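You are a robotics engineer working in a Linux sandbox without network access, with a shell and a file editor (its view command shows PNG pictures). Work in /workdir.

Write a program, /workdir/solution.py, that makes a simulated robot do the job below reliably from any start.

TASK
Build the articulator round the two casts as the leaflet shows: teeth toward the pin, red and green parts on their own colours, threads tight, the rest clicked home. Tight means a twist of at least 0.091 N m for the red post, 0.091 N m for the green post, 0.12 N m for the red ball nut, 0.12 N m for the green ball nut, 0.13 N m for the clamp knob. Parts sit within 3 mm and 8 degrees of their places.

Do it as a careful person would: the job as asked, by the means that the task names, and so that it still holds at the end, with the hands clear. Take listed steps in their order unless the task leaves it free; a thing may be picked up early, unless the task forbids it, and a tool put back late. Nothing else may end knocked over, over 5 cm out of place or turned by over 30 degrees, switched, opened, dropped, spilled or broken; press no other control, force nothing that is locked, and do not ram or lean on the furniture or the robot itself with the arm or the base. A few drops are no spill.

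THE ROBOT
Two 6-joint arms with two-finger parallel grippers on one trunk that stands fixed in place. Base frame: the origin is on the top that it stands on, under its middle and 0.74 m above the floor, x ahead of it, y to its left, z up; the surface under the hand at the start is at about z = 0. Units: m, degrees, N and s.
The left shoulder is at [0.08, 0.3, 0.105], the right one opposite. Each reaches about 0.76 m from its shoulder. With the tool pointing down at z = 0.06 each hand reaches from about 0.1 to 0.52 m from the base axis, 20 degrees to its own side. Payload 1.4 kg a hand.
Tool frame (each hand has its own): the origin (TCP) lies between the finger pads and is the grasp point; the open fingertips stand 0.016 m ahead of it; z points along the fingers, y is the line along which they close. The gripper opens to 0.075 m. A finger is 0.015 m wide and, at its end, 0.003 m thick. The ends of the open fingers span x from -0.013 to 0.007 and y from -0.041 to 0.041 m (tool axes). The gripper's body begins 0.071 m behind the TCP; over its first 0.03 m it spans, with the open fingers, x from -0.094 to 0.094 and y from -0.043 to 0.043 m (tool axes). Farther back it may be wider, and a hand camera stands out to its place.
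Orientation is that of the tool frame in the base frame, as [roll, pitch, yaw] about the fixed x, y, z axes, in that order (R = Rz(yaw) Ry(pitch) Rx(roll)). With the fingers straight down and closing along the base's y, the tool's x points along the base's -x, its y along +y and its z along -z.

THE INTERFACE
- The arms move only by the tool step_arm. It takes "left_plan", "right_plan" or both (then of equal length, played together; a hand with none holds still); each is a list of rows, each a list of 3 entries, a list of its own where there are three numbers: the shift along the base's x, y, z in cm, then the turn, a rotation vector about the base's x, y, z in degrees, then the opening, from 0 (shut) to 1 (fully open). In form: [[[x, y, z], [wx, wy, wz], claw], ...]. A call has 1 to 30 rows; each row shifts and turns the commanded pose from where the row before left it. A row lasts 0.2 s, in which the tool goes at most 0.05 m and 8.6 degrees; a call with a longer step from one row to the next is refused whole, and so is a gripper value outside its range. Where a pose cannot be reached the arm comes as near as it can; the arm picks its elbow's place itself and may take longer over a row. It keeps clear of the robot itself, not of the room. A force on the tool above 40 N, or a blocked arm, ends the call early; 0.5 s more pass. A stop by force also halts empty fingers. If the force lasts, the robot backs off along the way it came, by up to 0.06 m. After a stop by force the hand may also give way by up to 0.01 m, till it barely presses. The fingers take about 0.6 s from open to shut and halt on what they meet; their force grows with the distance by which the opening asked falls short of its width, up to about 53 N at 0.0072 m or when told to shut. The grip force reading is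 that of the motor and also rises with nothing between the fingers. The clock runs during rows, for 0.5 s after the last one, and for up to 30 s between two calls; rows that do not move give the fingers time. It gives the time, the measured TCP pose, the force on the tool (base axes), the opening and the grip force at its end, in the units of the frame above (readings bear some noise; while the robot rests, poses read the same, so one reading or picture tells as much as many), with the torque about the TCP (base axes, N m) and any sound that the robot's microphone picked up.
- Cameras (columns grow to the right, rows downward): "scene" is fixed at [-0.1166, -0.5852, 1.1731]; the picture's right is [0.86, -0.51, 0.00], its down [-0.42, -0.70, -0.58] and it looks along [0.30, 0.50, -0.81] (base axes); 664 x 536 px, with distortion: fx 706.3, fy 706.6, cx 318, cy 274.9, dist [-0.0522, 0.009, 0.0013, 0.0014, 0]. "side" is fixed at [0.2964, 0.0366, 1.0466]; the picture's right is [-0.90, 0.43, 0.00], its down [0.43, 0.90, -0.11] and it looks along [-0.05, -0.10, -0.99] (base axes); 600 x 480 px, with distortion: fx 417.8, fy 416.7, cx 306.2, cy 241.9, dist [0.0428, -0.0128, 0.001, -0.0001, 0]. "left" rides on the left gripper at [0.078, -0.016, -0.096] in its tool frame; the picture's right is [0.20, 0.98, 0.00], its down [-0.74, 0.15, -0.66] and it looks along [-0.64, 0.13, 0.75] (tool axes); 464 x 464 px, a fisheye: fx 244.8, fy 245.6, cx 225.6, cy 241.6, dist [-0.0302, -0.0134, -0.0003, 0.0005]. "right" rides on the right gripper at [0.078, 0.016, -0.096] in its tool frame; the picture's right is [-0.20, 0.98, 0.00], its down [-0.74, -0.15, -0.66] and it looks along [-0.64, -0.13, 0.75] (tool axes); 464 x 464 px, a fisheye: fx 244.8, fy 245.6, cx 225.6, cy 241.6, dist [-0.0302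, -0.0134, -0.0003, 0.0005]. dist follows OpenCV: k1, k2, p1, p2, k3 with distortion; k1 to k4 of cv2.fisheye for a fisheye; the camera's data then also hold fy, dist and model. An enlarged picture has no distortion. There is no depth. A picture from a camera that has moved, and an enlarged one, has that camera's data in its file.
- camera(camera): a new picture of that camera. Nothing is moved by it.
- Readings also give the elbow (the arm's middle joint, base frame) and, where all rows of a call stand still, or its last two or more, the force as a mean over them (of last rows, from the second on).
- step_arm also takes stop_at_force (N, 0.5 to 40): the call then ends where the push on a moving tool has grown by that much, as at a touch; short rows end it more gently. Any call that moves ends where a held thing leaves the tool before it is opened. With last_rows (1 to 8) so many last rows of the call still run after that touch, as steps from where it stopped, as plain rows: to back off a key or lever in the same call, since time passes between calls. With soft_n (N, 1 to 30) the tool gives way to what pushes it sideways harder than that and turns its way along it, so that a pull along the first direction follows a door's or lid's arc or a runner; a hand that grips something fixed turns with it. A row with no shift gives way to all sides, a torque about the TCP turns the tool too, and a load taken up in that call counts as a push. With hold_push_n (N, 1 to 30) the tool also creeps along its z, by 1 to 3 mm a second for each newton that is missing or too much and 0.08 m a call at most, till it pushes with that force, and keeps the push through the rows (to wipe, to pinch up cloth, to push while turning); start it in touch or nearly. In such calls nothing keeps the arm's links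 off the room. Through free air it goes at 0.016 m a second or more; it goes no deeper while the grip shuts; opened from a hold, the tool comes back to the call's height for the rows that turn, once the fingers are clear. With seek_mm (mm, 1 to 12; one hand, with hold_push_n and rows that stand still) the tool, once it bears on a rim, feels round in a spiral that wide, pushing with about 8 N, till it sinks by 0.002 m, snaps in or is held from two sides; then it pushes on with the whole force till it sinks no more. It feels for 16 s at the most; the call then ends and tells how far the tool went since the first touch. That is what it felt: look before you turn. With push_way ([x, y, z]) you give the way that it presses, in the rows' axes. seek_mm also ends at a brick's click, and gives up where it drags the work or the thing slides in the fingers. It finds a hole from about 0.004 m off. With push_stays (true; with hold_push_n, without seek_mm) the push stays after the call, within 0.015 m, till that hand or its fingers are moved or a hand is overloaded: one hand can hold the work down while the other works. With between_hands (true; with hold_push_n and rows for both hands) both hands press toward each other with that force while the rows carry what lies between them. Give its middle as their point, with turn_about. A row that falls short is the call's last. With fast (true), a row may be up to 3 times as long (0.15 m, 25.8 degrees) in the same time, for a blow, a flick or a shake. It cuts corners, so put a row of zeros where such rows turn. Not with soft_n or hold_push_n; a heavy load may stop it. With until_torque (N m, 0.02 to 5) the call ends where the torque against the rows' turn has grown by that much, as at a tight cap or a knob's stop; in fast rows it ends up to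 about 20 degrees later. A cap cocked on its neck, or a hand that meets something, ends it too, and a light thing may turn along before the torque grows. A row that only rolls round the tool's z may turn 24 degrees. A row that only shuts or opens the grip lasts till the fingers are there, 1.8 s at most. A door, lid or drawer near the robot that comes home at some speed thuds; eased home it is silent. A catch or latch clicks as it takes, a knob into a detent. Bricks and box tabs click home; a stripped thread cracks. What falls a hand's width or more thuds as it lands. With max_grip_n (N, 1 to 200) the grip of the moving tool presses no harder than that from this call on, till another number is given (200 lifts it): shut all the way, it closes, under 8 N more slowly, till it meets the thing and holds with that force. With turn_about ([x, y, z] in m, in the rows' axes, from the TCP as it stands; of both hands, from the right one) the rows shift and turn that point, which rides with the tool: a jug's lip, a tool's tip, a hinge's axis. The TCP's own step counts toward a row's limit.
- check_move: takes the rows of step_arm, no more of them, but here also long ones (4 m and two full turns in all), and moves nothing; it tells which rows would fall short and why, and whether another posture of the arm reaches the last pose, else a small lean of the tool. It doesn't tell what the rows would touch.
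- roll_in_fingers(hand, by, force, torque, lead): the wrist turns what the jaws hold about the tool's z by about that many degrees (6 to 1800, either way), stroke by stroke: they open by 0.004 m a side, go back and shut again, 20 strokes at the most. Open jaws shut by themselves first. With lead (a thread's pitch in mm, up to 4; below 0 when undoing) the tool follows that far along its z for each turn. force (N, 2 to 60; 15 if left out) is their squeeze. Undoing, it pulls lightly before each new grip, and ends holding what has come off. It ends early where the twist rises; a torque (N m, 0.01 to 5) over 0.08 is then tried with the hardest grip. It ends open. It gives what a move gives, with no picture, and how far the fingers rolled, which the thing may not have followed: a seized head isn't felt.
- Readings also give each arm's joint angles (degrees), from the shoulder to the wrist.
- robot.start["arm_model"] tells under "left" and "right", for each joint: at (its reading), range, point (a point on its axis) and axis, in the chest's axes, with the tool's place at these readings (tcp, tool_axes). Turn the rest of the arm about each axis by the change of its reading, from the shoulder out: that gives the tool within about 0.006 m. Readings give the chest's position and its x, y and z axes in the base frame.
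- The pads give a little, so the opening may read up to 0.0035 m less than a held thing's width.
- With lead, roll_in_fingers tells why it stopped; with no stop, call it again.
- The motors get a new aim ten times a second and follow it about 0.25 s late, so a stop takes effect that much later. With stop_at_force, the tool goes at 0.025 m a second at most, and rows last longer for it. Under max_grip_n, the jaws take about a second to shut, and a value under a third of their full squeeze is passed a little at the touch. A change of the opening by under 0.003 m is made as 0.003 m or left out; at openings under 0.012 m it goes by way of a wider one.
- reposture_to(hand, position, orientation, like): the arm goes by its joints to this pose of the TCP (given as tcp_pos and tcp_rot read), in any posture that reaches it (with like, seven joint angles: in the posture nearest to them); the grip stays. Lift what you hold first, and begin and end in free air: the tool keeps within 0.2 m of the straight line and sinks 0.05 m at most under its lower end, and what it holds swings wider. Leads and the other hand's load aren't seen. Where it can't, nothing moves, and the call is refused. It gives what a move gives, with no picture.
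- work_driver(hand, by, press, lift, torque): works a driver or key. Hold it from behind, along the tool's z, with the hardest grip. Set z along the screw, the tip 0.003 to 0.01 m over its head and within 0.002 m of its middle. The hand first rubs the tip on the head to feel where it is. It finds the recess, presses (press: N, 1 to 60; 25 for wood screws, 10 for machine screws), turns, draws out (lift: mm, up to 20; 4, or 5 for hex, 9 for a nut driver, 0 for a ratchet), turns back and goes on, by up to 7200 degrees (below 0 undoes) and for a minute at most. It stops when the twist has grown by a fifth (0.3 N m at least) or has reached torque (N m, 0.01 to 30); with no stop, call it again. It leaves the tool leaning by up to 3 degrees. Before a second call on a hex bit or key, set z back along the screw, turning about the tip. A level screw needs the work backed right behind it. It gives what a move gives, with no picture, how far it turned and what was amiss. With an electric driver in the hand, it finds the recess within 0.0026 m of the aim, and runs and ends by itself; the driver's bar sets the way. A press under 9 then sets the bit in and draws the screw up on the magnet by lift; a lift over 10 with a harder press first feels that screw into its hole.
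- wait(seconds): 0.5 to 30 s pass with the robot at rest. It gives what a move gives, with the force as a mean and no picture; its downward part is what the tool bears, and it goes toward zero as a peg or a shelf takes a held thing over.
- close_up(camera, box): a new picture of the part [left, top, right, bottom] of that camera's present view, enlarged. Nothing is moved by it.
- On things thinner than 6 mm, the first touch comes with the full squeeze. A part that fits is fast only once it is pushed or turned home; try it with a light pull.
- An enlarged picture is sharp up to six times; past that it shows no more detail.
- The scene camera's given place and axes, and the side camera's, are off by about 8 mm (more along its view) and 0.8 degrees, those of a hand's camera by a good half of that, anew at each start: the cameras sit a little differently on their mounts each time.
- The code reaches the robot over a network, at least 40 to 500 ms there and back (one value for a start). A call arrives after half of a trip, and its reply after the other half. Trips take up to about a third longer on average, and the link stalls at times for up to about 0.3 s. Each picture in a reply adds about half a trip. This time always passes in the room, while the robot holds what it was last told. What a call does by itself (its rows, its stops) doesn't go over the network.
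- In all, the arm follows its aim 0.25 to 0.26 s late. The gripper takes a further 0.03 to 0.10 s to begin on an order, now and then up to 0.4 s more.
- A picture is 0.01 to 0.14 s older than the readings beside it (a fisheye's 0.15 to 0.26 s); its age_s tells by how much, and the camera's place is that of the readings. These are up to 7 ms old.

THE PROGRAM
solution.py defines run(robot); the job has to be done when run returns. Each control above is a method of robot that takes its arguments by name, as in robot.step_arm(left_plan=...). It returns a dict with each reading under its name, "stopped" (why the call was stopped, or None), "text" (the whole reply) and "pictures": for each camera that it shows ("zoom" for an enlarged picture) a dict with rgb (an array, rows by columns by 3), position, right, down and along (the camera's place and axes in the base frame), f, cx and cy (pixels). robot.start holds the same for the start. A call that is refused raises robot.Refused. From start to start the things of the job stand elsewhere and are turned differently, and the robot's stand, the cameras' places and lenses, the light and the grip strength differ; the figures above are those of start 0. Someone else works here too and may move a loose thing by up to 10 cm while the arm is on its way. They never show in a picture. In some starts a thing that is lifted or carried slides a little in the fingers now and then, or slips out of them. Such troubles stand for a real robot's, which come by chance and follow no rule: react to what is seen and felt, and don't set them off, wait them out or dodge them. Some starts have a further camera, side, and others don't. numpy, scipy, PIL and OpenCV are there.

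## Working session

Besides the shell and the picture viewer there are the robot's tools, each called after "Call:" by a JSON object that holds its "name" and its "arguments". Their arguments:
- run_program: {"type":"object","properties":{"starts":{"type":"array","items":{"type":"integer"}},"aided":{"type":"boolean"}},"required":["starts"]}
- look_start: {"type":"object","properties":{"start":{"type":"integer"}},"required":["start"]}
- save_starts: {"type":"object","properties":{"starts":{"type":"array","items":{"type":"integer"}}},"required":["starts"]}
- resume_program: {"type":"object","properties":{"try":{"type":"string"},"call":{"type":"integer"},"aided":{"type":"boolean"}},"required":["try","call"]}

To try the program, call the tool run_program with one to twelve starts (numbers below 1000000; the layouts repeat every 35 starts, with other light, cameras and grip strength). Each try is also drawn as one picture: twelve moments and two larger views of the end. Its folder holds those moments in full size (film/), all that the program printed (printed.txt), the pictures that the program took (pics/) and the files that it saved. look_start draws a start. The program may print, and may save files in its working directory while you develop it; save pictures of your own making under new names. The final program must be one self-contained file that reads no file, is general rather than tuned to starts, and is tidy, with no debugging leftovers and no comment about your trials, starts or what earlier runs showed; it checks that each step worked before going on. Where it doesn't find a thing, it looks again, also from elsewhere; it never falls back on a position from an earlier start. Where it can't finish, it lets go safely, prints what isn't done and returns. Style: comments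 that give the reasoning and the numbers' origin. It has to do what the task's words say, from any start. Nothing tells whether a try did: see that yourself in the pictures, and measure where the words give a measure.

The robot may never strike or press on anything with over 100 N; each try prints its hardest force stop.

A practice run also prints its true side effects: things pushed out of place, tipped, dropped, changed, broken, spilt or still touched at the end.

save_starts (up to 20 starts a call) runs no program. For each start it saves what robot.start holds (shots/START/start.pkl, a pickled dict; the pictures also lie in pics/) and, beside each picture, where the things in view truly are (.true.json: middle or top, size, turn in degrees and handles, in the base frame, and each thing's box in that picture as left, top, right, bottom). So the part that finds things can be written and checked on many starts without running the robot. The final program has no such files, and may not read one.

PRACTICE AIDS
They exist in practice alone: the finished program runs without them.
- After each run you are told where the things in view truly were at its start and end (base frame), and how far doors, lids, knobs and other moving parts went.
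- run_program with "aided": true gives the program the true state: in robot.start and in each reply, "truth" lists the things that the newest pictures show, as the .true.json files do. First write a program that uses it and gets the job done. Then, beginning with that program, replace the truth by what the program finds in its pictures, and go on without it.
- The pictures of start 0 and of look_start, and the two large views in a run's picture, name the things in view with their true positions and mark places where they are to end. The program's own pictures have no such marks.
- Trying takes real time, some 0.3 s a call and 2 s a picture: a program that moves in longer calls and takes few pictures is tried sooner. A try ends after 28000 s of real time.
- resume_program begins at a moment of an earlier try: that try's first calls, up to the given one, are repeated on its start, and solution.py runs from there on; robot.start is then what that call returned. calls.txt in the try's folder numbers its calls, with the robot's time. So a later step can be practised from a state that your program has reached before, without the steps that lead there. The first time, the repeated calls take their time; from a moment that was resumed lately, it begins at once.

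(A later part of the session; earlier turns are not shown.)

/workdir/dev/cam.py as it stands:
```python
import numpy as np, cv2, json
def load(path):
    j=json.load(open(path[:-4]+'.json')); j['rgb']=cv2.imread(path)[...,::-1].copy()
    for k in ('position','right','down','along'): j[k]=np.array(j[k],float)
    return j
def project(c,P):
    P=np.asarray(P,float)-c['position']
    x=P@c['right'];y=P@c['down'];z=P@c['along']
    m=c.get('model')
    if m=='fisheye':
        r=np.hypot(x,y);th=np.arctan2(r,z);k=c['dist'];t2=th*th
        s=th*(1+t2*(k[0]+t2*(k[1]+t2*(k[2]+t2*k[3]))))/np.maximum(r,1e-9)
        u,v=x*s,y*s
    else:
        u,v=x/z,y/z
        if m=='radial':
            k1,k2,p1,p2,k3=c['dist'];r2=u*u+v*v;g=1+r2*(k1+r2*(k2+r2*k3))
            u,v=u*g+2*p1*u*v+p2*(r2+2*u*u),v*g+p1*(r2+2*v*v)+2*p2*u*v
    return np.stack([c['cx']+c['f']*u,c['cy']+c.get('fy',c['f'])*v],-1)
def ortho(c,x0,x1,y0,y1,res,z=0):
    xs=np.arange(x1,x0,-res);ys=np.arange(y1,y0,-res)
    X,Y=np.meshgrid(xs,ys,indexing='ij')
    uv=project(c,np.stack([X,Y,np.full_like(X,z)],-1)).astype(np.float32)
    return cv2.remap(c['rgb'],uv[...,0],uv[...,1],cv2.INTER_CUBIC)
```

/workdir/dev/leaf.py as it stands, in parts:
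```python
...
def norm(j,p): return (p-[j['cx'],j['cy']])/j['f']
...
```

Call:
{"name": "run_program", "arguments": {"starts": [0]}}

```text
start 0: the program ran to its end; ended at 51 s after 49 calls; force stops 0; side effects: none; picture: runs/005_start0/film.png
truly, at the start (base frame, m): lower articulator frame middle [0.3, 0.13, 0.014], turned -90.0 degrees; black mounting plate middle [0.155, 0.236, 0.007], turned 43.0 degrees; yellow lower cast middle [0.26, 0.365, 0.017], turned 82.0 degrees; blue upper cast middle [0.12, -0.125, 0.021], turned -12.0 degrees; orange mounting plate middle [0.259, -0.059, 0.015], turned 162.0 degrees; cross bar middle [0.45, 0.133, 0.004], turned -153.0 degrees; upper articulator frame middle [0.392, 0.321, 0.01], turned -89.0 degrees; guide pin middle [0.387, -0.166, 0.061], turned -88.0 degrees; pin table middle [0.461, 0.216, 0.005], turned 112.0 degrees; red post middle [0.381, 0.002, 0.05], turned -88.0 degrees; green post middle [0.382, -0.04, 0.05], turned -88.0 degrees; red ball nut middle [0.416, 0.155, 0.009], turned -72.0 degrees; green ball nut middle [0.452, -0.232, 0.009], turned -77.0 degrees; clamp knob middle [0.266, 0.02, 0.007], turned 85.0 degrees; joint cap middle [0.311, -0.153, 0.011], turned -154.0 degrees; joint cap middle [0.155, 0.01, 0.006], turned 154.0 degrees
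truly, at the end (base frame, m): lower articulator frame middle [0.3, 0.13, 0.014], turned -90.0 degrees; black mounting plate middle [0.155, 0.236, 0.007], turned 43.0 degrees; yellow lower cast middle [0.26, 0.365, 0.017], turned 82.0 degrees; blue upper cast middle [0.12, -0.125, 0.021], turned -12.0 degrees; orange mounting plate middle [0.259, -0.059, 0.015], turned 162.0 degrees; cross bar middle [0.45, 0.133, 0.004], turned -153.0 degrees; upper articulator frame middle [0.392, 0.321, 0.01], turned -89.0 degrees; guide pin middle [0.387, -0.166, 0.061], turned -88.0 degrees; pin table middle [0.461, 0.216, 0.005], turned 112.0 degrees; red post middle [0.381, 0.002, 0.05], turned -88.0 degrees; green post middle [0.382, -0.04, 0.05], turned -88.0 degrees; red ball nut middle [0.416, 0.155, 0.009], turned -72.0 degrees; green ball nut middle [0.452, -0.232, 0.009], turned -77.0 degrees; clamp knob middle [0.266, 0.02, 0.007], turned 85.0 degrees; joint cap middle [0.311, -0.153, 0.011], turned -154.0 degrees; joint cap middle [0.155, 0.01, 0.006], turned 154.0 degrees
3] [-179.6, -1.5, -179.9] [6.8, -6.5, 2.7] 0.075 None [] wall 14.0
z-1mm 31.8 [0.2961, 0.0969, 0.1441] [-179.8, -1.7, -179.9] [7.2, -5.5, 3.2] 0.075 None [] wall 14.7
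z-1mm 32.8 [0.2956, 0.0976, 0.143] [-179.9, -1.8, -179.9] [6.0, -6.0, 3.3] 0.075 None [] wall 15.1
z-1mm 33.8 [0.296, 0.0974, 0.1425] [-179.8, -1.7, -179.9] [6.0, -5.5, 2.9] 0.075 None [] wall 15.5
z+1mm 34.8 [0.296, 0.0974, 0.1425] [-179.8, -1.7, -179.9] [4.8, -5.1, 2.3] 0.075 None [] wall 15.9
z+1mm 35.8 [0.2959, 0.0976, 0.1425] [-179.8, -1.7, -179.8] [4.6, -4.8, 1.3] 0.075 None [] wall 16.4
z+1mm 36.8 [0.2958, 0.0977, 0.1426] [-179.8, -1.8, -179.8] [3.0, -4.5, 1.4] 0.075 None [] wall 17.0
z+1mm 37.8 [0.2958, 0.0979, 0.1427] [-179.8, -1.8, -179.8] [2.6, -4.2, 0.4] 0.075 None [] wall 17.5
z+1mm 38.8 [0.2957, 0.0978, 0.1428] [-179.8, -1.8, -179.8] [2.5, -2.0, -2.0] 0.075 None [] wall 17.9
z+1mm 39.8 [0.2957, 0.0978, 0.1429] [-179.8, -1.8, -179.8] [1.7, -1.6, -1.8] 0.075 None [] wall 18.3
{'stopped': None, 'text': 'left hand would fall short: row 1 (row 1: joint 4 at its end (1 is at the shoulder); short by 0.324 m and 0.0 degrees; no clear posture reaches the last pose from here)', 'left hand would fall short': 'row 1 (row 1: joint 4 at its end (1 is at the shoulder); short by 0.324 m and 0.0 degrees; no clear posture reaches the last pose from here)', 'pictures': {}}
taken dict_keys(['stopped', 'text', 'taken', 'pictures']) 19.170196294784546
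19.777575969696045
20.570598363876343
21.128528356552124
roll 45.8 [0.2971, 0.0993, 0.1496] [179.4, -0.4, -96.0] [6.1, -2.4, 2.3] 0.075 None [] wall 22.8
23.41205382347107
shut 48.1 [0.2971, 0.0992, 0.1495] [179.4, -0.4, -95.6] [6.0, -2.6, 2.5] 0.0 None [] wall 24.3
24.897610187530518
25.66021490097046
clock: 50.8
left_tcp_pos: [0.2972, 0.0995, 0.1493]
left_tcp_rot: [179.4, -0.4, -95.6]
left_wrist_force: [4.9, -3.1, 2.2]
left_mean force: [5.24, -2.9, 3.08]
left_torque: [-0.01, 0.08, -0.09]
left_gripper_width: 0.0
left_grip_force: 36.7
left_joint angles: [32.6, 3.9, 0.0, 95.1, 81.4, 89.4, 117.0]
left_elbow: [0.092, 0.2791, 0.3681]
right_tcp_pos: [0.3962, -0.2939, 0.1243]
right_tcp_rot: [179.4, -1.2, 179.7]
right_wrist_force: [0.1, 0.2, 0.0]
right_mean force: [0.22, 0.02, 0.1]
right_torque: [0.02, 0.02, -0.02]
right_gripper_width: 0.075
right_grip_force: 0.0
right_joint angles: [0.6, 25.6, 0.0, 73.6, 82.0, 89.3, 0.9]
right_elbow: [0.194, -0.299, 0.3429]
chest position: [0.0001, -0.0, 0.1051]
chest axes: [[1.0, 0.0, 0.0], [0.0, 1.0, 0.0], [0.0, 0.0, 1.0]]
```

```bash
cd /workdir; d=$(ls -d runs/* | tail -1); cat $d/printed.txt; ls $d/pics
```

```text
/workdir/runs/005_start0 2 True 3.13.15 (main, Aug  5 2026, 12:25:43) [GCC 15.3.0]
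dict_keys(['stopped', 'text', 'clock', 'left_tcp_pos', 'left_tcp_rot', 'left_wrist_force', 'left_torque', 'left_gripper_width', 'left_grip_force', 'left_joint angles', 'left_elbow', 'right_tcp_pos', 'right_tcp_rot', 'right_wrist_force', 'right_torque', 'right_gripper_width', 'right_grip_force', 'right_joint angles', 'right_elbow', 'chest position', 'chest axes', 'pictures', 'arm_model'])
start 0.0 [0.3975, 0.294, 0.1037] [-179.2, -0.6, -179.5] [-0.6, 0.0, -0.9] 0.075 None ['scene', 'right', 'left', 'side'] wall 0.0
up10 1.3 [0.4162, 0.2932, 0.1514] [-179.1, 5.3, -179.6] [-9.6, -0.4, -5.6] 0.075 None [] wall 0.6
clock: 1.3
left_tcp_pos: [0.4162, 0.2932, 0.1514]
left_tcp_rot: [-179.1, 5.3, -179.6]
left_wrist_force: [-9.6, -0.4, -5.6]
left_torque: [-0.01, -0.65, 0.02]
left_gripper_width: 0.075
left_grip_force: 0.1
left_joint angles: [0.6, 24.8, 0.0, 67.6, 82.3, 89.2, 1.0]
left_elbow: [0.1909, 0.2989, 0.345]
left hand out of reach, approached as far as the arm can: row 3 (row 3: joint 4 at its end (1 is at the shoulder); short by 0.012 m and 0.0 degrees)
right_tcp_pos: [0.3962, -0.2939, 0.1243]
right_tcp_rot: [179.4, -1.2, 179.7]
right_wrist_force: [-1.0, -0.5, -0.5]
right_torque: [-0.02, 0.02, 0.02]
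right_gripper_width: 0.075
right_grip_force: 0.0
right_joint angles: [0.6, 25.5, 0.0, 73.6, 82.0, 89.3, 0.9]
right_elbow: [0.194, -0.299, 0.3429]
left joints allow a turn about the tool's z of: [120.0, -120.0]
chest position: [0.0001, -0.0, 0.1051]
chest axes: [[1.0, 0.0, 0.0], [0.0, 1.0, 0.0], [0.0, 0.0, 1.0]]
dict_keys(['stopped', 'text', 'clock', 'left_tcp_pos', 'left_tcp_rot', 'left_wrist_force', 'left_torque', 'left_gripper_width', 'left_grip_force', 'left_joint angles', 'left_elbow', 'left hand out of reach, approached as far as the arm can', 'right_tcp_pos', 'right_tcp_rot', 'right_wrist_force', 'right_torque', 'right_gripper_width', 'right_grip_force', 'right_joint angles', 'right_elbow', "left joints allow a turn about the tool's z of", 'chest position', 'chest axes', 'pictures'])
zero 2.3 [0.4163, 0.2932, 0.1514] [-179.1, 5.3, -179.6] [-9.9, 0.1, -6.5] 0.075 None [] wall 1.0
zero 3.3 [0.4163, 0.2932, 0.1515] [-179.1, 5.3, -179.6] [-9.0, 0.4, -7.0] 0.075 None [] wall 1.4
x-10,y-20 5.1 [0.2978, 0.0942, 0.1478] [-179.2, -0.9, 178.0] [0.0, -0.8, -2.3] 0.075 None [] wall 2.1
x+1mm 6.1 [0.298, 0.0928, 0.1478] [-179.2, -1.0, 179.6] [-1.3, 0.4, -2.4] 0.075 None [] wall 2.8
x+1mm 7.2 [0.2981, 0.0928, 0.1479] [-179.2, -0.9, 179.6] [-1.6, 1.1, -2.6] 0.075 None [] wall 3.2
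x+1mm 8.2 [0.2983, 0.0929, 0.1478] [-179.2, -0.9, 179.7] [-2.0, 1.7, -3.0] 0.075 None [] wall 3.6
x+1mm 9.2 [0.2984, 0.0931, 0.1477] [-179.2, -0.9, 179.7] [-5.3, 2.0, -3.9] 0.075 None [] wall 4.1
x+1mm 10.2 [0.2992, 0.0924, 0.1488] [-179.0, -0.7, 179.7] [-5.2, 3.0, -4.5] 0.075 None [] wall 4.5
x+1mm 11.2 [0.2994, 0.0924, 0.149] [-179.0, -0.6, 179.7] [-5.3, 2.8, -4.2] 0.075 None [] wall 5.1
x+1mm 12.2 [0.3016, 0.0922, 0.1507] [-178.7, -0.2, 179.9] [-6.4, 3.7, -4.2] 0.075 None [] wall 5.6
x+1mm 13.2 [0.3031, 0.0917, 0.1519] [-178.5, 0.1, 179.9] [-7.2, 3.7, -6.0] 0.075 None [] wall 6.0
x-1mm 14.3 [0.3032, 0.0916, 0.1521] [-178.4, 0.2, 179.9] [-3.0, 1.0, -1.4] 0.075 None [] wall 6.5
x-1mm 15.3 [0.3032, 0.0914, 0.1522] [-178.4, 0.2, 179.9] [-2.5, 0.8, -1.1] 0.075 None [] wall 6.9
x-1mm 16.3 [0.3032, 0.0914, 0.1523] [-178.4, 0.2, 179.9] [0.2, -0.7, -0.3] 0.075 None [] wall 7.6
x-1mm 17.4 [0.3031, 0.091, 0.1527] [-178.4, 0.2, 179.9] [2.1, -1.1, 0.7] 0.075 None [] wall 8.0
x-1mm 18.4 [0.3031, 0.091, 0.1527] [-178.4, 0.2, 179.9] [1.4, -0.6, 2.1] 0.075 None [] wall 8.4
x-1mm 19.4 [0.3029, 0.0908, 0.1528] [-178.4, 0.2, 179.8] [3.2, -3.2, 2.7] 0.075 None [] wall 8.8
x-1mm 20.5 [0.3018, 0.091, 0.1521] [-178.5, 0.0, 179.8] [4.3, -4.5, 3.0] 0.075 None [] wall 9.3
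x-1mm 21.5 [0.301, 0.0907, 0.1514] [-178.6, -0.1, 179.8] [4.7, -3.0, 3.4] 0.075 None [] wall 9.9
y+1mm 22.5 [0.2998, 0.0919, 0.1499] [-178.9, -0.5, 179.8] [6.4, -3.7, 3.3] 0.075 None [] wall 10.3
y+1mm 23.6 [0.2998, 0.0925, 0.1499] [-179.0, -0.6, 179.9] [5.2, -4.2, 3.1] 0.075 None [] wall 10.8
y+1mm 24.6 [0.2995, 0.0933, 0.149] [-179.1, -0.7, 179.9] [6.5, -4.7, 3.1] 0.075 None [] wall 11.2
y+1mm 25.6 [0.2989, 0.094, 0.1484] [-179.2, -0.9, 180.0] [6.2, -5.2, 3.4] 0.075 None [] wall 11.7
y+1mm 26.6 [0.2989, 0.0941, 0.1484] [-179.2, -0.9, 180.0] [6.0, -4.8, 3.2] 0.075 None [] wall 12.3
y+1mm 27.6 [0.2981, 0.0954, 0.1467] [-179.4, -1.2, -179.9] [6.8, -6.1, 3.4] 0.075 None [] wall 12.8
z-1mm 28.6 [0.2981, 0.0955, 0.1467] [-179.4, -1.2, -179.9] [6.8, -5.5, 3.9] 0.075 None [] wall 13.2
z-1mm 29.6 [0.2973, 0.096, 0.1459] [-179.6, -1.4, -179.9] [7.1, -5.9, 3.4] 0.075 None [] wall 13.6
z-1mm 30.7 [0.2968, 0.0964, 0.1453] [-179.6, -1.5, -179.9] [6.8, -6.5, 2.7] 0.075 None [] wall 14.0
z-1mm 31.8 [0.2961, 0.0969, 0.1441] [-179.8, -1.7, -179.9] [7.2, -5.5, 3.2] 0.075 None [] wall 14.7
z-1mm 32.8 [0.2956, 0.0976, 0.143] [-179.9, -1.8, -179.9] [6.0, -6.0, 3.3] 0.075 None [] wall 15.1
z-1mm 33.8 [0.296, 0.0974, 0.1425] [-179.8, -1.7, -179.9] [6.0, -5.5, 2.9] 0.075 None [] wall 15.5
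z+1mm 34.8 [0.296, 0.0974, 0.1425] [-179.8, -1.7, -179.9] [4.8, -5.1, 2.3] 0.075 None [] wall 15.9
z+1mm 35.8 [0.2959, 0.0976, 0.1425] [-179.8, -1.7, -179.8] [4.6, -4.8, 1.3] 0.075 None [] wall 16.4
z+1mm 36.8 [0.2958, 0.0977, 0.1426] [-179.8, -1.8, -179.8] [3.0, -4.5, 1.4] 0.075 None [] wall 17.0
z+1mm 37.8 [0.2958, 0.0979, 0.1427] [-179.8, -1.8, -179.8] [2.6, -4.2, 0.4] 0.075 None [] wall 17.5
z+1mm 38.8 [0.2957, 0.0978, 0.1428] [-179.8, -1.8, -179.8] [2.5, -2.0, -2.0] 0.075 None [] wall 17.9
z+1mm 39.8 [0.2957, 0.0978, 0.1429] [-179.8, -1.8, -179.8] [1.7, -1.6, -1.8] 0.075 None [] wall 18.3
{'stopped': None, 'text': 'left hand would fall short: row 1 (row 1: joint 4 at its end (1 is at the shoulder); short by 0.324 m and 0.0 degrees; no clear posture reaches the last pose from here)', 'left hand would fall short': 'row 1 (row 1: joint 4 at its end (1 is at the shoulder); short by 0.324 m and 0.0 degrees; no clear posture reaches the last pose from here)', 'pictures': {}}
taken dict_keys(['stopped', 'text', 'taken', 'pictures']) 19.170196294784546
19.777575969696045
20.570598363876343
21.128528356552124
roll 45.8 [0.2971, 0.0993, 0.1496] [179.4, -0.4, -96.0] [6.1, -2.4, 2.3] 0.075 None [] wall 22.8
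23.41205382347107
shut 48.1 [0.2971, 0.0992, 0.1495] [179.4, -0.4, -95.6] [6.0, -2.6, 2.5] 0.0 None [] wall 24.3
24.897610187530518
25.66021490097046
clock: 50.8
left_tcp_pos: [0.2972, 0.0995, 0.1493]
left_tcp_rot: [179.4, -0.4, -95.6]
left_wrist_force: [4.9, -3.1, 2.2]
left_mean force: [5.24, -2.9, 3.08]
left_torque: [-0.01, 0.08, -0.09]
left_gripper_width: 0.0
left_grip_force: 36.7
left_joint angles: [32.6, 3.9, 0.0, 95.1, 81.4, 89.4, 117.0]
left_elbow: [0.092, 0.2791, 0.3681]
right_tcp_pos: [0.3962, -0.2939, 0.1243]
right_tcp_rot: [179.4, -1.2, 179.7]
right_wrist_force: [0.1, 0.2, 0.0]
right_mean force: [0.22, 0.02, 0.1]
right_torque: [0.02, 0.02, -0.02]
right_gripper_width: 0.075
right_grip_force: 0.0
right_joint angles: [0.6, 25.6, 0.0, 73.6, 82.0, 89.3, 0.9]
right_elbow: [0.194, -0.299, 0.3429]
chest position: [0.0001, -0.0, 0.1051]
chest axes: [[1.0, 0.0, 0.0], [0.0, 1.0, 0.0], [0.0, 0.0, 1.0]]
000_left.json
000_left.png
000_right.json
000_right.png
000_scene.json
000_scene.png
000_side.json
000_side.png
047_left.json
047_left.png
048_zoom.json
048_zoom.png
050_zoom.json
050_zoom.png
051_zoom.json
051_zoom.png
053_zoom.json
053_zoom.png
056_zoom.json
056_zoom.png
057_zoom.json
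057_zoom.png
```

```bash
cd /workdir; cat > dev/mont.py <<'EOF'
import cv2,sys,numpy as np
# usage: mont.py out cols size files...
out,cols,size=sys.argv[1],int(sys.argv[2]),int(sys.argv[3]);fs=sys.argv[4:]
ims=[]
for f in fs:
    im=cv2.imread(f);s=size/max(im.shape[:2]);im=cv2.resize(im,None,fx=s,fy=s,interpolation=cv2.INTER_AREA if s<1 else cv2.INTER_CUBIC)
    cv2.putText(im,f.split('/')[-1][:-4],(3,14),0,0.5,(0,0,0),3);cv2.putText(im,f.split('/')[-1][:-4],(3,14),0,0.5,(0,255,255),1);ims.append(im)
h=max(i.shape[0] for i in ims);w=max(i.shape[1] for i in ims)
ims=[cv2.copyMakeBorder(i,0,h-i.shape[0],0,w-i.shape[1],0) for i in ims]
while len(ims)%cols: ims.append(ims[0]*0)
cv2.imwrite(out,np.vstack([np.hstack(ims[i:i+cols]) for i in range(0,len(ims),cols)]))
EOF
cd runs/005_start0/pics; python3 /workdir/dev/mont.py /workdir/tmp/m.png 3 520 048_zoom.png 057_zoom.png 047_left.png 050_zoom.png 051_zoom.png 056_zoom.png
```

```text
(no output)
```

View /workdir/tmp/m.png

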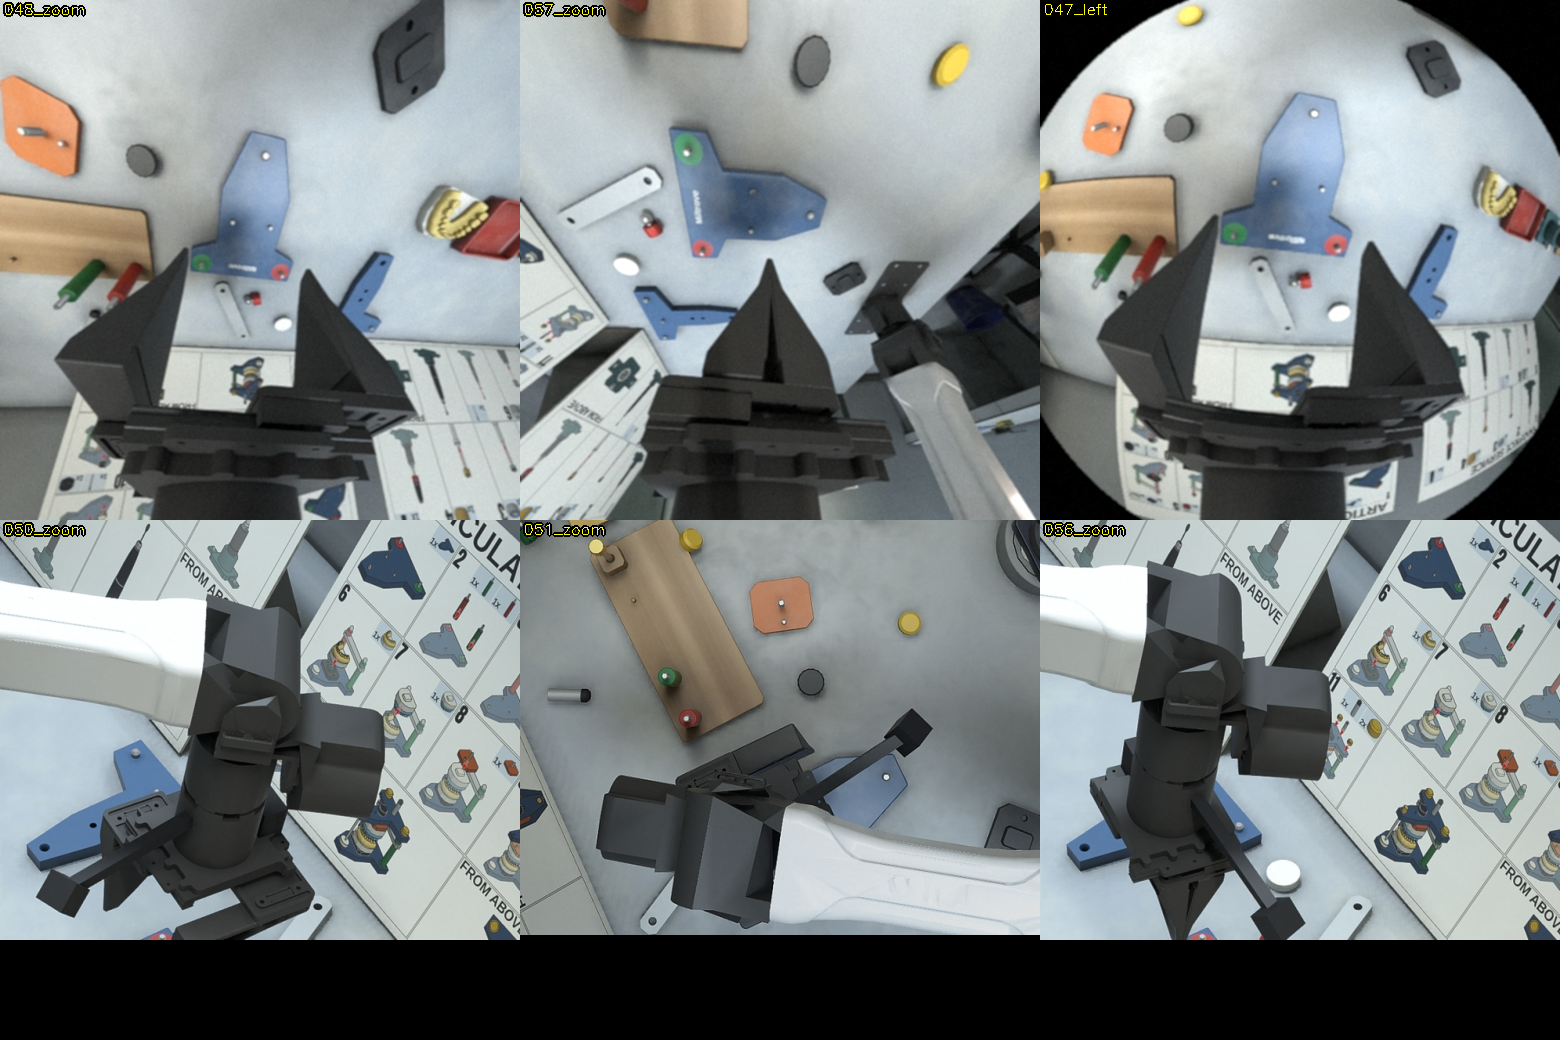

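```bash
cd /workdir; cat > solution.py <<'EOF'
import numpy as np, sys, json, pickle
sys.path.insert(0,'/workdir/dev')
from cam import project
def run(robot):
    S=robot.start
    out=[]
    print(type(S['truth']), str(S['truth'])[:300])
    th=S['truth']['things'] if isinstance(S['truth'],dict) else S['truth']
    for t in th:
        for cam in ('side','scene'):
            c=S['pictures'][cam]
            u,v=project(c,np.array(t['centre']))
            d=np.linalg.norm(np.array(t['centre'])-c['position'])
            h=max(45,(max(t['size'])*0.62+0.02)*c['f']/d)
            try: r=robot.close_up(camera=cam,box=[int(u-h*1.24),int(v-h),int(u+h*1.24),int(v+h)])
            except robot.Refused as e: print(e); continue
            out.append((t,cam,r['pictures']['zoom']))
    pickle.dump(out,open('zooms.pkl','wb'))
EOF
```

```text
(no output)
```

Call:
{"name": "run_program", "arguments": {"starts": [6,20], "aided": true}}

```text
start 6: the program ran to its end; ended at 14 s after 32 calls; force stops 0; side effects: none; picture: runs/006_start6/film.png
truly, at the start (base frame, m): lower articulator frame middle [0.313, -0.267, 0.014], turned -91.0 degrees; black mounting plate middle [0.306, -0.14, 0.007], turned 47.0 degrees; yellow lower cast middle [0.12, -0.16, 0.017], turned -56.0 degrees; blue upper cast middle [0.276, -0.497, 0.021], turned 62.0 degrees; orange mounting plate middle [0.185, -0.289, 0.015], turned 68.0 degrees; cross bar middle [0.459, -0.294, 0.004], turned 137.0 degrees; upper articulator frame middle [0.403, -0.002, 0.01], turned -2.0 degrees; guide pin middle [0.421, -0.565, 0.061], turned -94.0 degrees; pin table middle [0.558, -0.615, 0.005], turned -176.0 degrees; red post middle [0.431, -0.397, 0.05], turned -94.0 degrees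; green post middle [0.429, -0.439, 0.05], turned -94.0 degrees; red ball nut middle [0.446, -0.339, 0.009], turned 161.0 degrees; green ball nut middle [0.249, -0.564, 0.009], turned 73.0 degrees; clamp knob middle [0.495, -0.561, 0.007], turned -172.0 degrees; joint cap middle [0.321, -0.551, 0.006], turned -163.0 degrees; joint cap middle [0.102, -0.495, 0.006], turned -171.0 degrees
truly, at the end (base frame, m): lower articulator frame middle [0.313, -0.267, 0.014], turned -91.0 degrees; black mounting plate middle [0.306, -0.14, 0.007], turned 47.0 degrees; yellow lower cast middle [0.12, -0.16, 0.017], turned -56.0 degrees; blue upper cast middle [0.276, -0.497, 0.021], turned 62.0 degrees; orange mounting plate middle [0.185, -0.289, 0.015], turned 68.0 degrees; cross bar middle [0.459, -0.294, 0.004], turned 137.0 degrees; upper articulator frame middle [0.403, -0.002, 0.01], turned -2.0 degrees; guide pin middle [0.421, -0.565, 0.061], turned -94.0 degrees; pin table middle [0.558, -0.615, 0.005], turned -176.0 degrees; red post middle [0.431, -0.397, 0.05], turned -94.0 degrees; green post middle [0.429, -0.439, 0.05], turned -94.0 degrees; red ball nut middle [0.446, -0.339, 0.009], turned 161.0 degrees; green ball nut middle [0.249, -0.564, 0.009], turned 73.0 degrees; clamp knob middle [0.495, -0.561, 0.007], turned -172.0 degrees; joint cap middle [0.321, -0.551, 0.006], turned -163.0 degrees; joint cap middle [0.102, -0.495, 0.006], turned -171.0 degrees
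<class 'list'> [{'name': 'lower articulator frame', 'centre': [0.313, -0.267, 0.014], 'size': [0.128, 0.15, 0.027], 'yaw': -91.0, 'tilt': 0, 'foot_top_z': [0.0, 0.027]}, {'name': 'black mounting plate', 'centre': [0.306, -0.14, 0.007], 'size': [0.058, 0.05, 0.013], 'yaw': 47.0, 'tilt': 0, 'foot_top_z': [0.0, 0.013

start 20: the program ran to its end; ended at 4 s after 32 calls; force stops 0; side effects: none; picture: runs/006_start20/film.png
truly, at the start (base frame, m): lower articulator frame middle [0.218, -0.023, 0.014], turned -98.0 degrees; black mounting plate middle [0.148, 0.153, 0.007], turned 148.0 degrees; yellow lower cast middle [-0.014, 0.152, 0.017], turned -15.0 degrees; blue upper cast middle [0.24, -0.185, 0.021], turned 109.0 degrees; orange mounting plate middle [0.054, -0.137, 0.015], turned 156.0 degrees; cross bar middle [0.405, -0.06, 0.004], turned -12.0 degrees; upper articulator frame middle [0.337, 0.158, 0.01], turned -6.0 degrees; guide pin middle [0.364, -0.304, 0.061], turned -90.0 degrees; pin table middle [0.393, -0.031, 0.005], turned -119.0 degrees; red post middle [0.364, -0.136, 0.05], turned -90.0 degrees; green post middle [0.364, -0.178, 0.05], turned -90.0 degrees; red ball nut middle [0.459, -0.264, 0.009], turned 139.0 degrees; green ball nut middle [0.436, -0.171, 0.009], turned -177.0 degrees; clamp knob middle [0.151, -0.251, 0.007], turned 129.0 degrees; joint cap middle [0.238, -0.259, 0.006], turned 161.0 degrees; joint cap middle [0.406, -0.101, 0.006], turned 59.0 degrees
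truly, at the end (base frame, m): lower articulator frame middle [0.218, -0.023, 0.014], turned -98.0 degrees; black mounting plate middle [0.148, 0.153, 0.007], turned 148.0 degrees; yellow lower cast middle [-0.014, 0.152, 0.017], turned -15.0 degrees; blue upper cast middle [0.24, -0.185, 0.021], turned 109.0 degrees; orange mounting plate middle [0.054, -0.137, 0.015], turned 156.0 degrees; cross bar middle [0.405, -0.06, 0.004], turned -12.0 degrees; upper articulator frame middle [0.337, 0.158, 0.01], turned -6.0 degrees; guide pin middle [0.364, -0.304, 0.061], turned -90.0 degrees; pin table middle [0.393, -0.031, 0.005], turned -119.0 degrees; red post middle [0.364, -0.136, 0.05], turned -90.0 degrees; green post middle [0.364, -0.178, 0.05], turned -90.0 degrees; red ball nut middle [0.459, -0.264, 0.009], turned 139.0 degrees; green ball nut middle [0.436, -0.171, 0.009], turned -177.0 degrees; clamp knob middle [0.151, -0.251, 0.007], turned 129.0 degrees; joint cap middle [0.238, -0.259, 0.006], turned 161.0 degrees; joint cap middle [0.406, -0.101, 0.006], turned 59.0 degrees
<class 'list'> [{'name': 'lower articulator frame', 'centre': [0.218, -0.023, 0.014], 'size': [0.128, 0.15, 0.027], 'yaw': -98.0, 'tilt': 0, 'foot_top_z': [0.0, 0.027]}, {'name': 'black mounting plate', 'centre': [0.148, 0.153, 0.007], 'size': [0.058, 0.05, 0.013], 'yaw': 148.0, 'tilt': 0, 'foot_top_z': [0.0, 0.01
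```

```bash
cd /workdir; cat > dev/orth.py <<'EOF'
import sys,pickle; sys.path.insert(0,'dev')
from cam import *
def view(c,t,z,half,res):
    a=np.radians(t['yaw']);R=np.array([[np.cos(a),-np.sin(a)],[np.sin(a),np.cos(a)]])
    xs=np.arange(-half,half,res);X,Y=np.meshgrid(xs,-xs)
    P=np.stack([X,Y],-1)@R.T+t['centre'][:2]
    uv=project(c,np.dstack([P,np.full_like(X,z)])).astype(np.float32)
    im=cv2.remap(c['rgb'],uv[...,0],uv[...,1],cv2.INTER_CUBIC)[...,::-1].copy()
    return im
Z={'lower articulator frame':0.015,'upper articulator frame':0.013,'black mounting plate':0.008,'orange mounting plate':0.008,'cross bar':0.008,'yellow lower cast':0.012,'blue upper cast':0.037}
D=pickle.load(open('runs/006_start20/zooms.pkl','rb'))
ims={}
for t,cam,c in D:
    if cam=='side' and t['name'] in Z:
        big=max(t['size'])>0.1
        ims[t['name']]=view(c,t,Z[t['name']],0.1 if big else 0.05,0.00025 if big else 0.00025)
cv2.imwrite('tmp/m.png',np.vstack([np.hstack([ims['lower articulator frame'],ims['upper articulator frame']]),np.hstack([ims[k] for k in ['black mounting plate','orange mounting plate','yellow lower cast','blue upper cast']])]))
D6=pickle.load(open('runs/006_start6/zooms.pkl','rb'))
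L=[c['rgb'][...,::-1] for t,cam,c in D6 if t['name'] in('joint cap','guide pin')]
L=[cv2.resize(i,(500,400)) for i in L]
cv2.imwrite('tmp/m2.png',np.vstack([np.hstack(L[:3]),np.hstack(L[3:6])]))
EOF
python3 dev/orth.py
```

```text
(no output)
```

View /workdir/tmp/m.png

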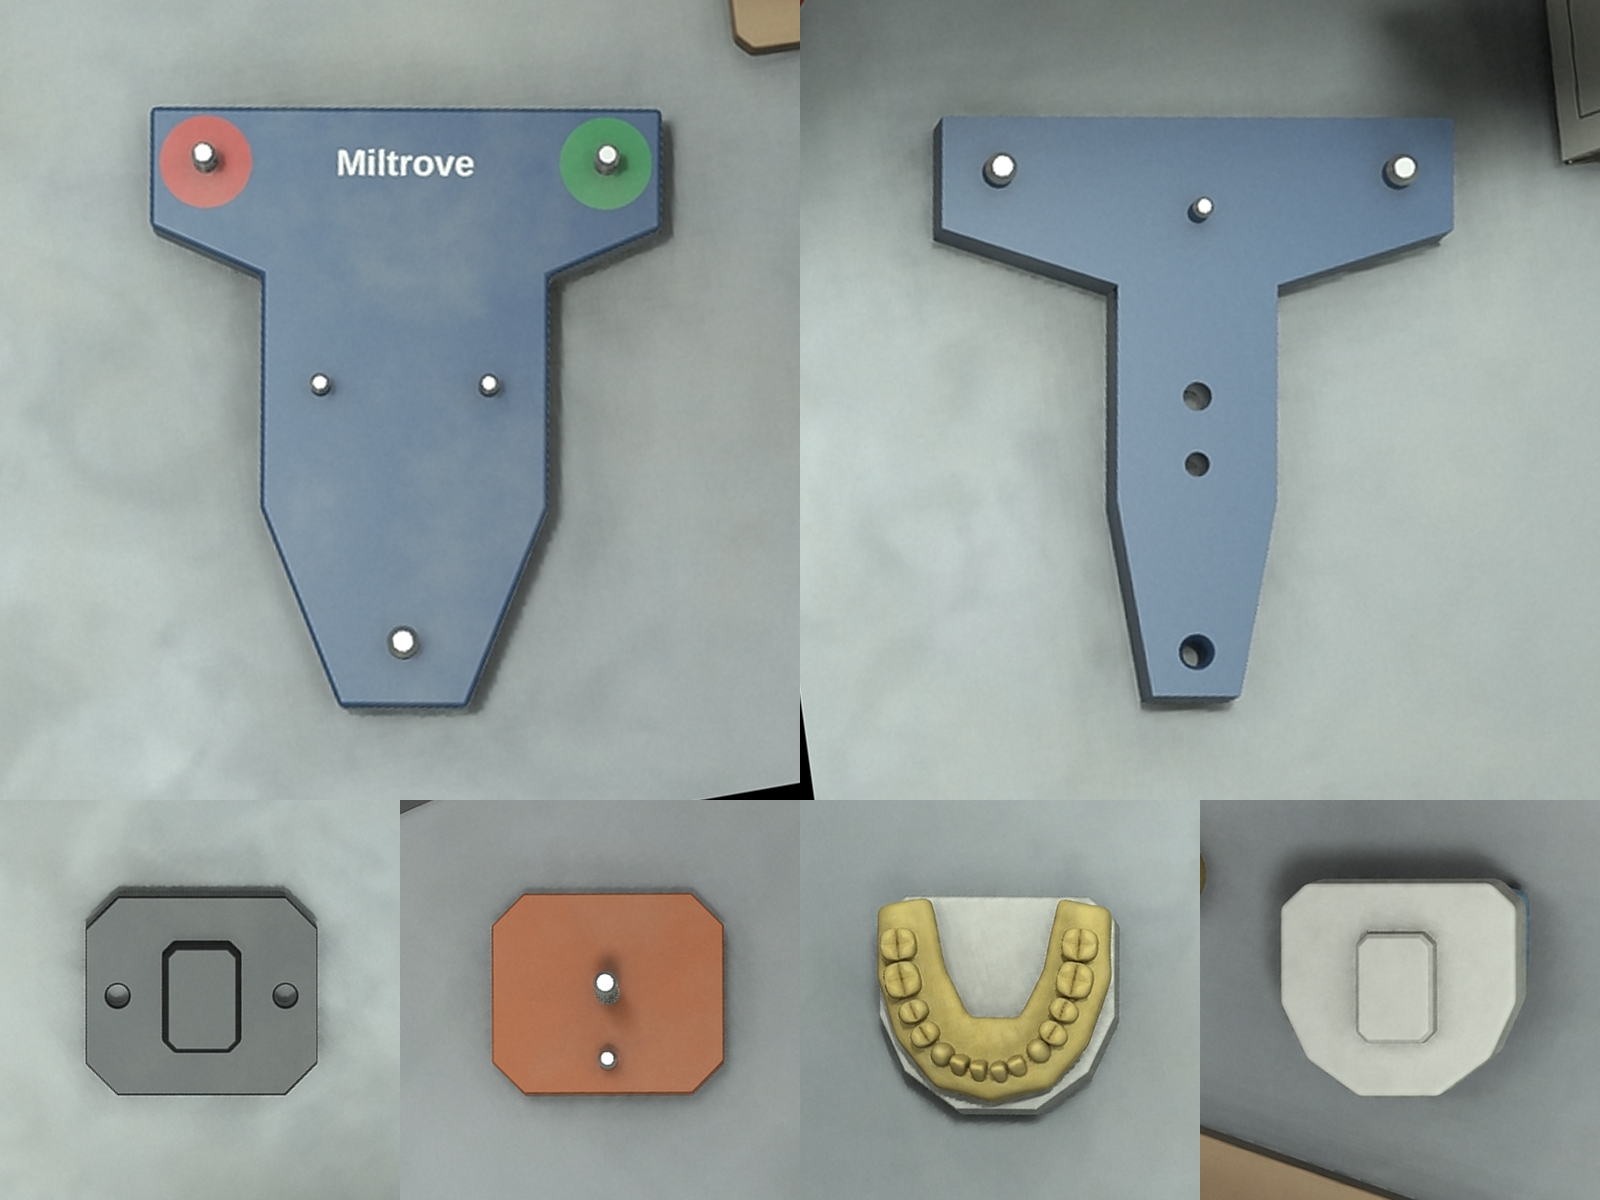

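View /workdir/tmp/m2.png

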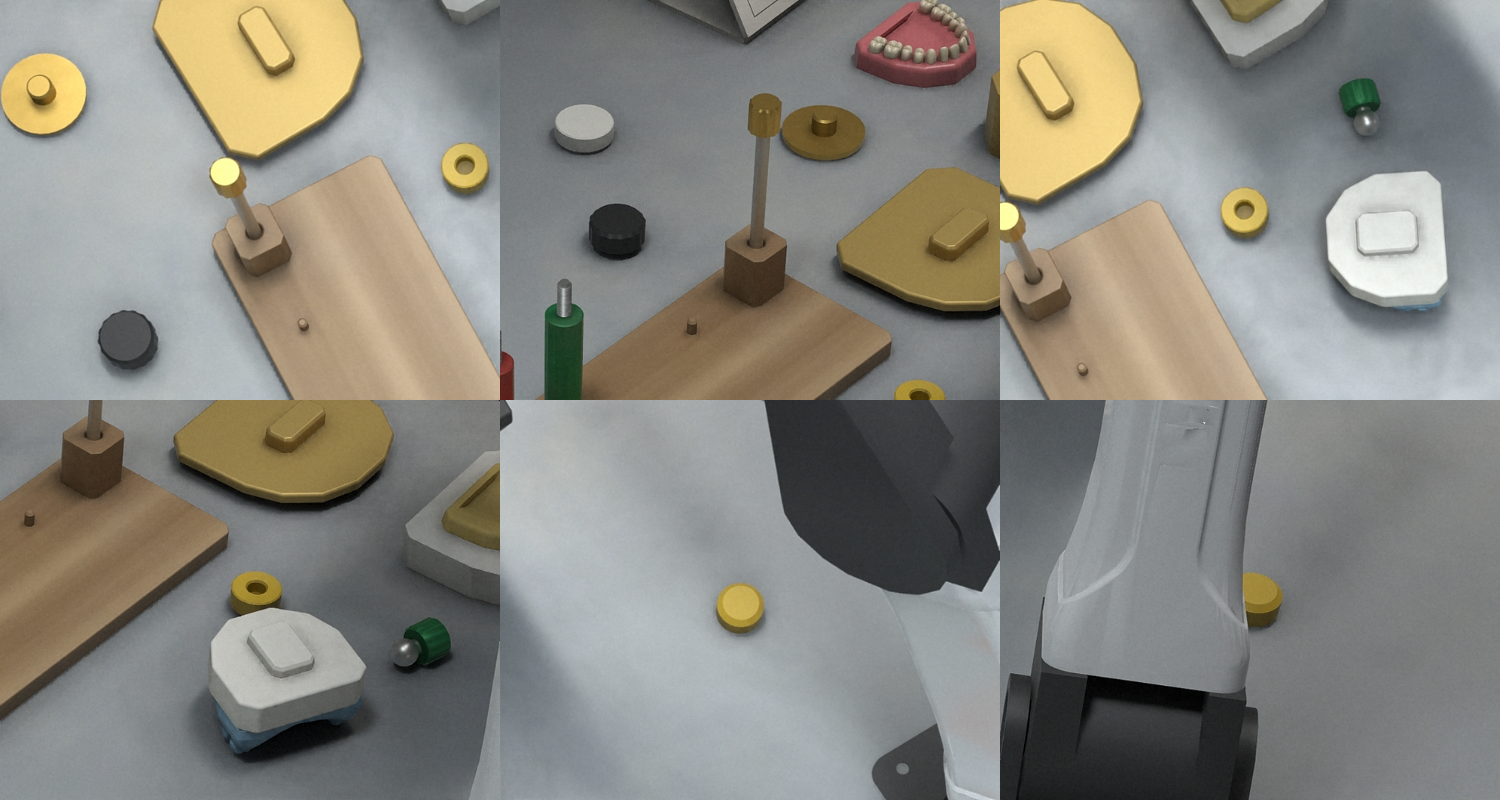

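```bash
cd /workdir; cat > dev/kinfit.py <<'EOF'
import pickle,numpy as np
from scipy.spatial.transform import Rotation as Ro
np.set_printoptions(precision=5,suppress=True,linewidth=200)
for side in('left','right'):
    L=[]
    for s in range(35):
        d=pickle.load(open(f'shots/{s}/start.pkl','rb'));m=d['arm_model'][side]
        P=np.array(m['point']);A=np.array(m['axis']);at=np.array(m['at']);tcp=np.array(m['tcp']);T=np.array(m['tool_axes'])
        # W: closest points of axes 5 and 6
        a,b=A[5],A[6];t=np.linalg.lstsq(np.c_[a,-b],P[6]-P[5],rcond=None)[0];W=P[5]+t[0]*a;W2=P[6]+t[1]*b
        u=P[3]-P[1];f=P[4]-P[3];w=W-P[4]
        az=np.arctan2(P[3][1]-P[0][1],P[3][0]-P[0][0]); az=np.arctan2(-A[1][0],A[1][1]); er=np.array([np.cos(az),np.sin(az),0])
        ang=lambda v:np.degrees(np.arctan2(v@er,v[2]))
        L.append(np.r_[np.hypot(u@er,u[2]),ang(u)-at[1],np.hypot(f@er,f[2]),ang(f)-at[1]-at[3],np.hypot(w@er,w[2]),(ang(w)-at[1]-at[3]-at[4]+180)%360-180,(W-P[0])@A[1],np.linalg.norm(W-W2),T@(tcp-W),(P[1]-P[0])@er,P[1][2]+d['chest position'][2]])
        if s<3 or s in(6,19,20): print(side,s,at,d[side+'_tcp_pos'],d[side+'_tcp_rot'],d['chest position'])
        c=d['pictures'][side];R=Ro.from_euler('xyz',d[side+'_tcp_rot'],degrees=True).as_matrix()
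        L[-1]=np.r_[L[-1],R.T@(c['position']-d[side+'_tcp_pos']),R.T@c['right'],R.T@c['down'],R.T@c['along']]
    L=np.array(L);print(L.mean(0));print(L.std(0))
EOF
python3 dev/kinfit.py
```

```text
left 0 [ 0.52 25.11  0.   78.81 76.7  89.21  1.01] [0.3975, 0.294, 0.1037] [-179.2, -0.6, -179.5] [0.0001, -0.0, 0.1051]
left 1 [ 0.67 25.07  0.   76.94 78.75 89.29  1.07] [0.3969, 0.2932, 0.1122] [-179.3, -0.8, -179.6] [0.0, -0.0001, 0.1051]
left 2 [ 0.64 25.15  0.   76.53 78.9  89.16  0.88] [0.3977, 0.2931, 0.1134] [-179.2, -0.6, -179.8] [0.0001, -0.0, 0.105]
left 6 [ 0.52 25.04  0.   76.91 78.64 89.3   0.93] [0.3973, 0.2942, 0.1122] [-179.3, -0.6, -179.6] [-0.0002, 0.0, 0.1051]
left 19 [ 0.59 25.13  0.   76.64 78.84 89.37  0.94] [0.3975, 0.2941, 0.1128] [-179.4, -0.6, -179.7] [-0.0, 0.0001, 0.105]
left 20 [ 0.64 25.04  0.   77.01 78.54 89.16  1.01] [0.3974, 0.293, 0.112] [-179.2, -0.6, -179.6] [0.0001, -0.0003, 0.1051]
[  0.26403  -0.00401   0.25224 -13.76151   0.074    -0.00546  -0.        0.00003   0.04399   0.00001   0.1663    0.02      0.10503   0.07827  -0.01604  -0.09632   0.20298   0.97919   0.00018
  -0.7385    0.1532   -0.65663  -0.64297   0.13318   0.75421]
[0.00003 0.00632 0.00003 0.01039 0.00004 0.03362 0.00003 0.00002 0.00004 0.00004 0.00004 0.      0.0001  0.00127 0.00111 0.00039 0.00079 0.00016 0.001   0.00062 0.00093 0.00072 0.00078 0.00083
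 0.00062]
right 0 [ 0.58 25.55  0.   73.59 82.05 89.36  0.93] [0.3962, -0.2941, 0.1243] [179.4, -1.2, 179.6] [0.0001, -0.0, 0.1051]
right 1 [ 0.57 25.9   0.   73.67 81.29 89.28  0.85] [0.3993, -0.294, 0.1215] [179.3, -0.9, 179.7] [0.0, -0.0001, 0.1051]
right 2 [ 0.59 25.75  0.   73.85 81.33 89.22  1.  ] [0.3984, -0.2935, 0.1218] [179.2, -0.9, 179.6] [0.0001, -0.0, 0.105]
right 6 [-62.35  22.41   0.    79.77  78.19  90.49 -61.34] [0.1871, -0.6287, 0.1163] [179.9, -0.6, 179.0] [-0.0002, 0.0, 0.1051]
right 19 [ 0.57 25.8   0.   73.84 81.49 89.11  0.81] [0.3977, -0.2934, 0.1216] [179.1, -1.1, 179.8] [-0.0, 0.0001, 0.105]
right 20 [ 0.61 25.91  0.   73.71 81.44 89.14  1.03] [0.3984, -0.2933, 0.1214] [179.2, -1.1, 179.6] [0.0001, -0.0003, 0.1051]
[  0.26403  -0.0046    0.25225 -13.76194   0.074     0.00842  -0.00001   0.00004   0.044     0.00001   0.1663    0.02      0.10503   0.07834   0.01622  -0.09629  -0.2028    0.97921  -0.00006
  -0.73851  -0.15296  -0.65667  -0.64303  -0.13313   0.75418]
[0.00003 0.00692 0.00004 0.01073 0.00004 0.0253  0.00003 0.00002 0.00004 0.00004 0.00004 0.      0.0001  0.00039 0.00043 0.00021 0.00086 0.00019 0.00099 0.00066 0.00094 0.00076 0.00075 0.00095
 0.00067]
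```

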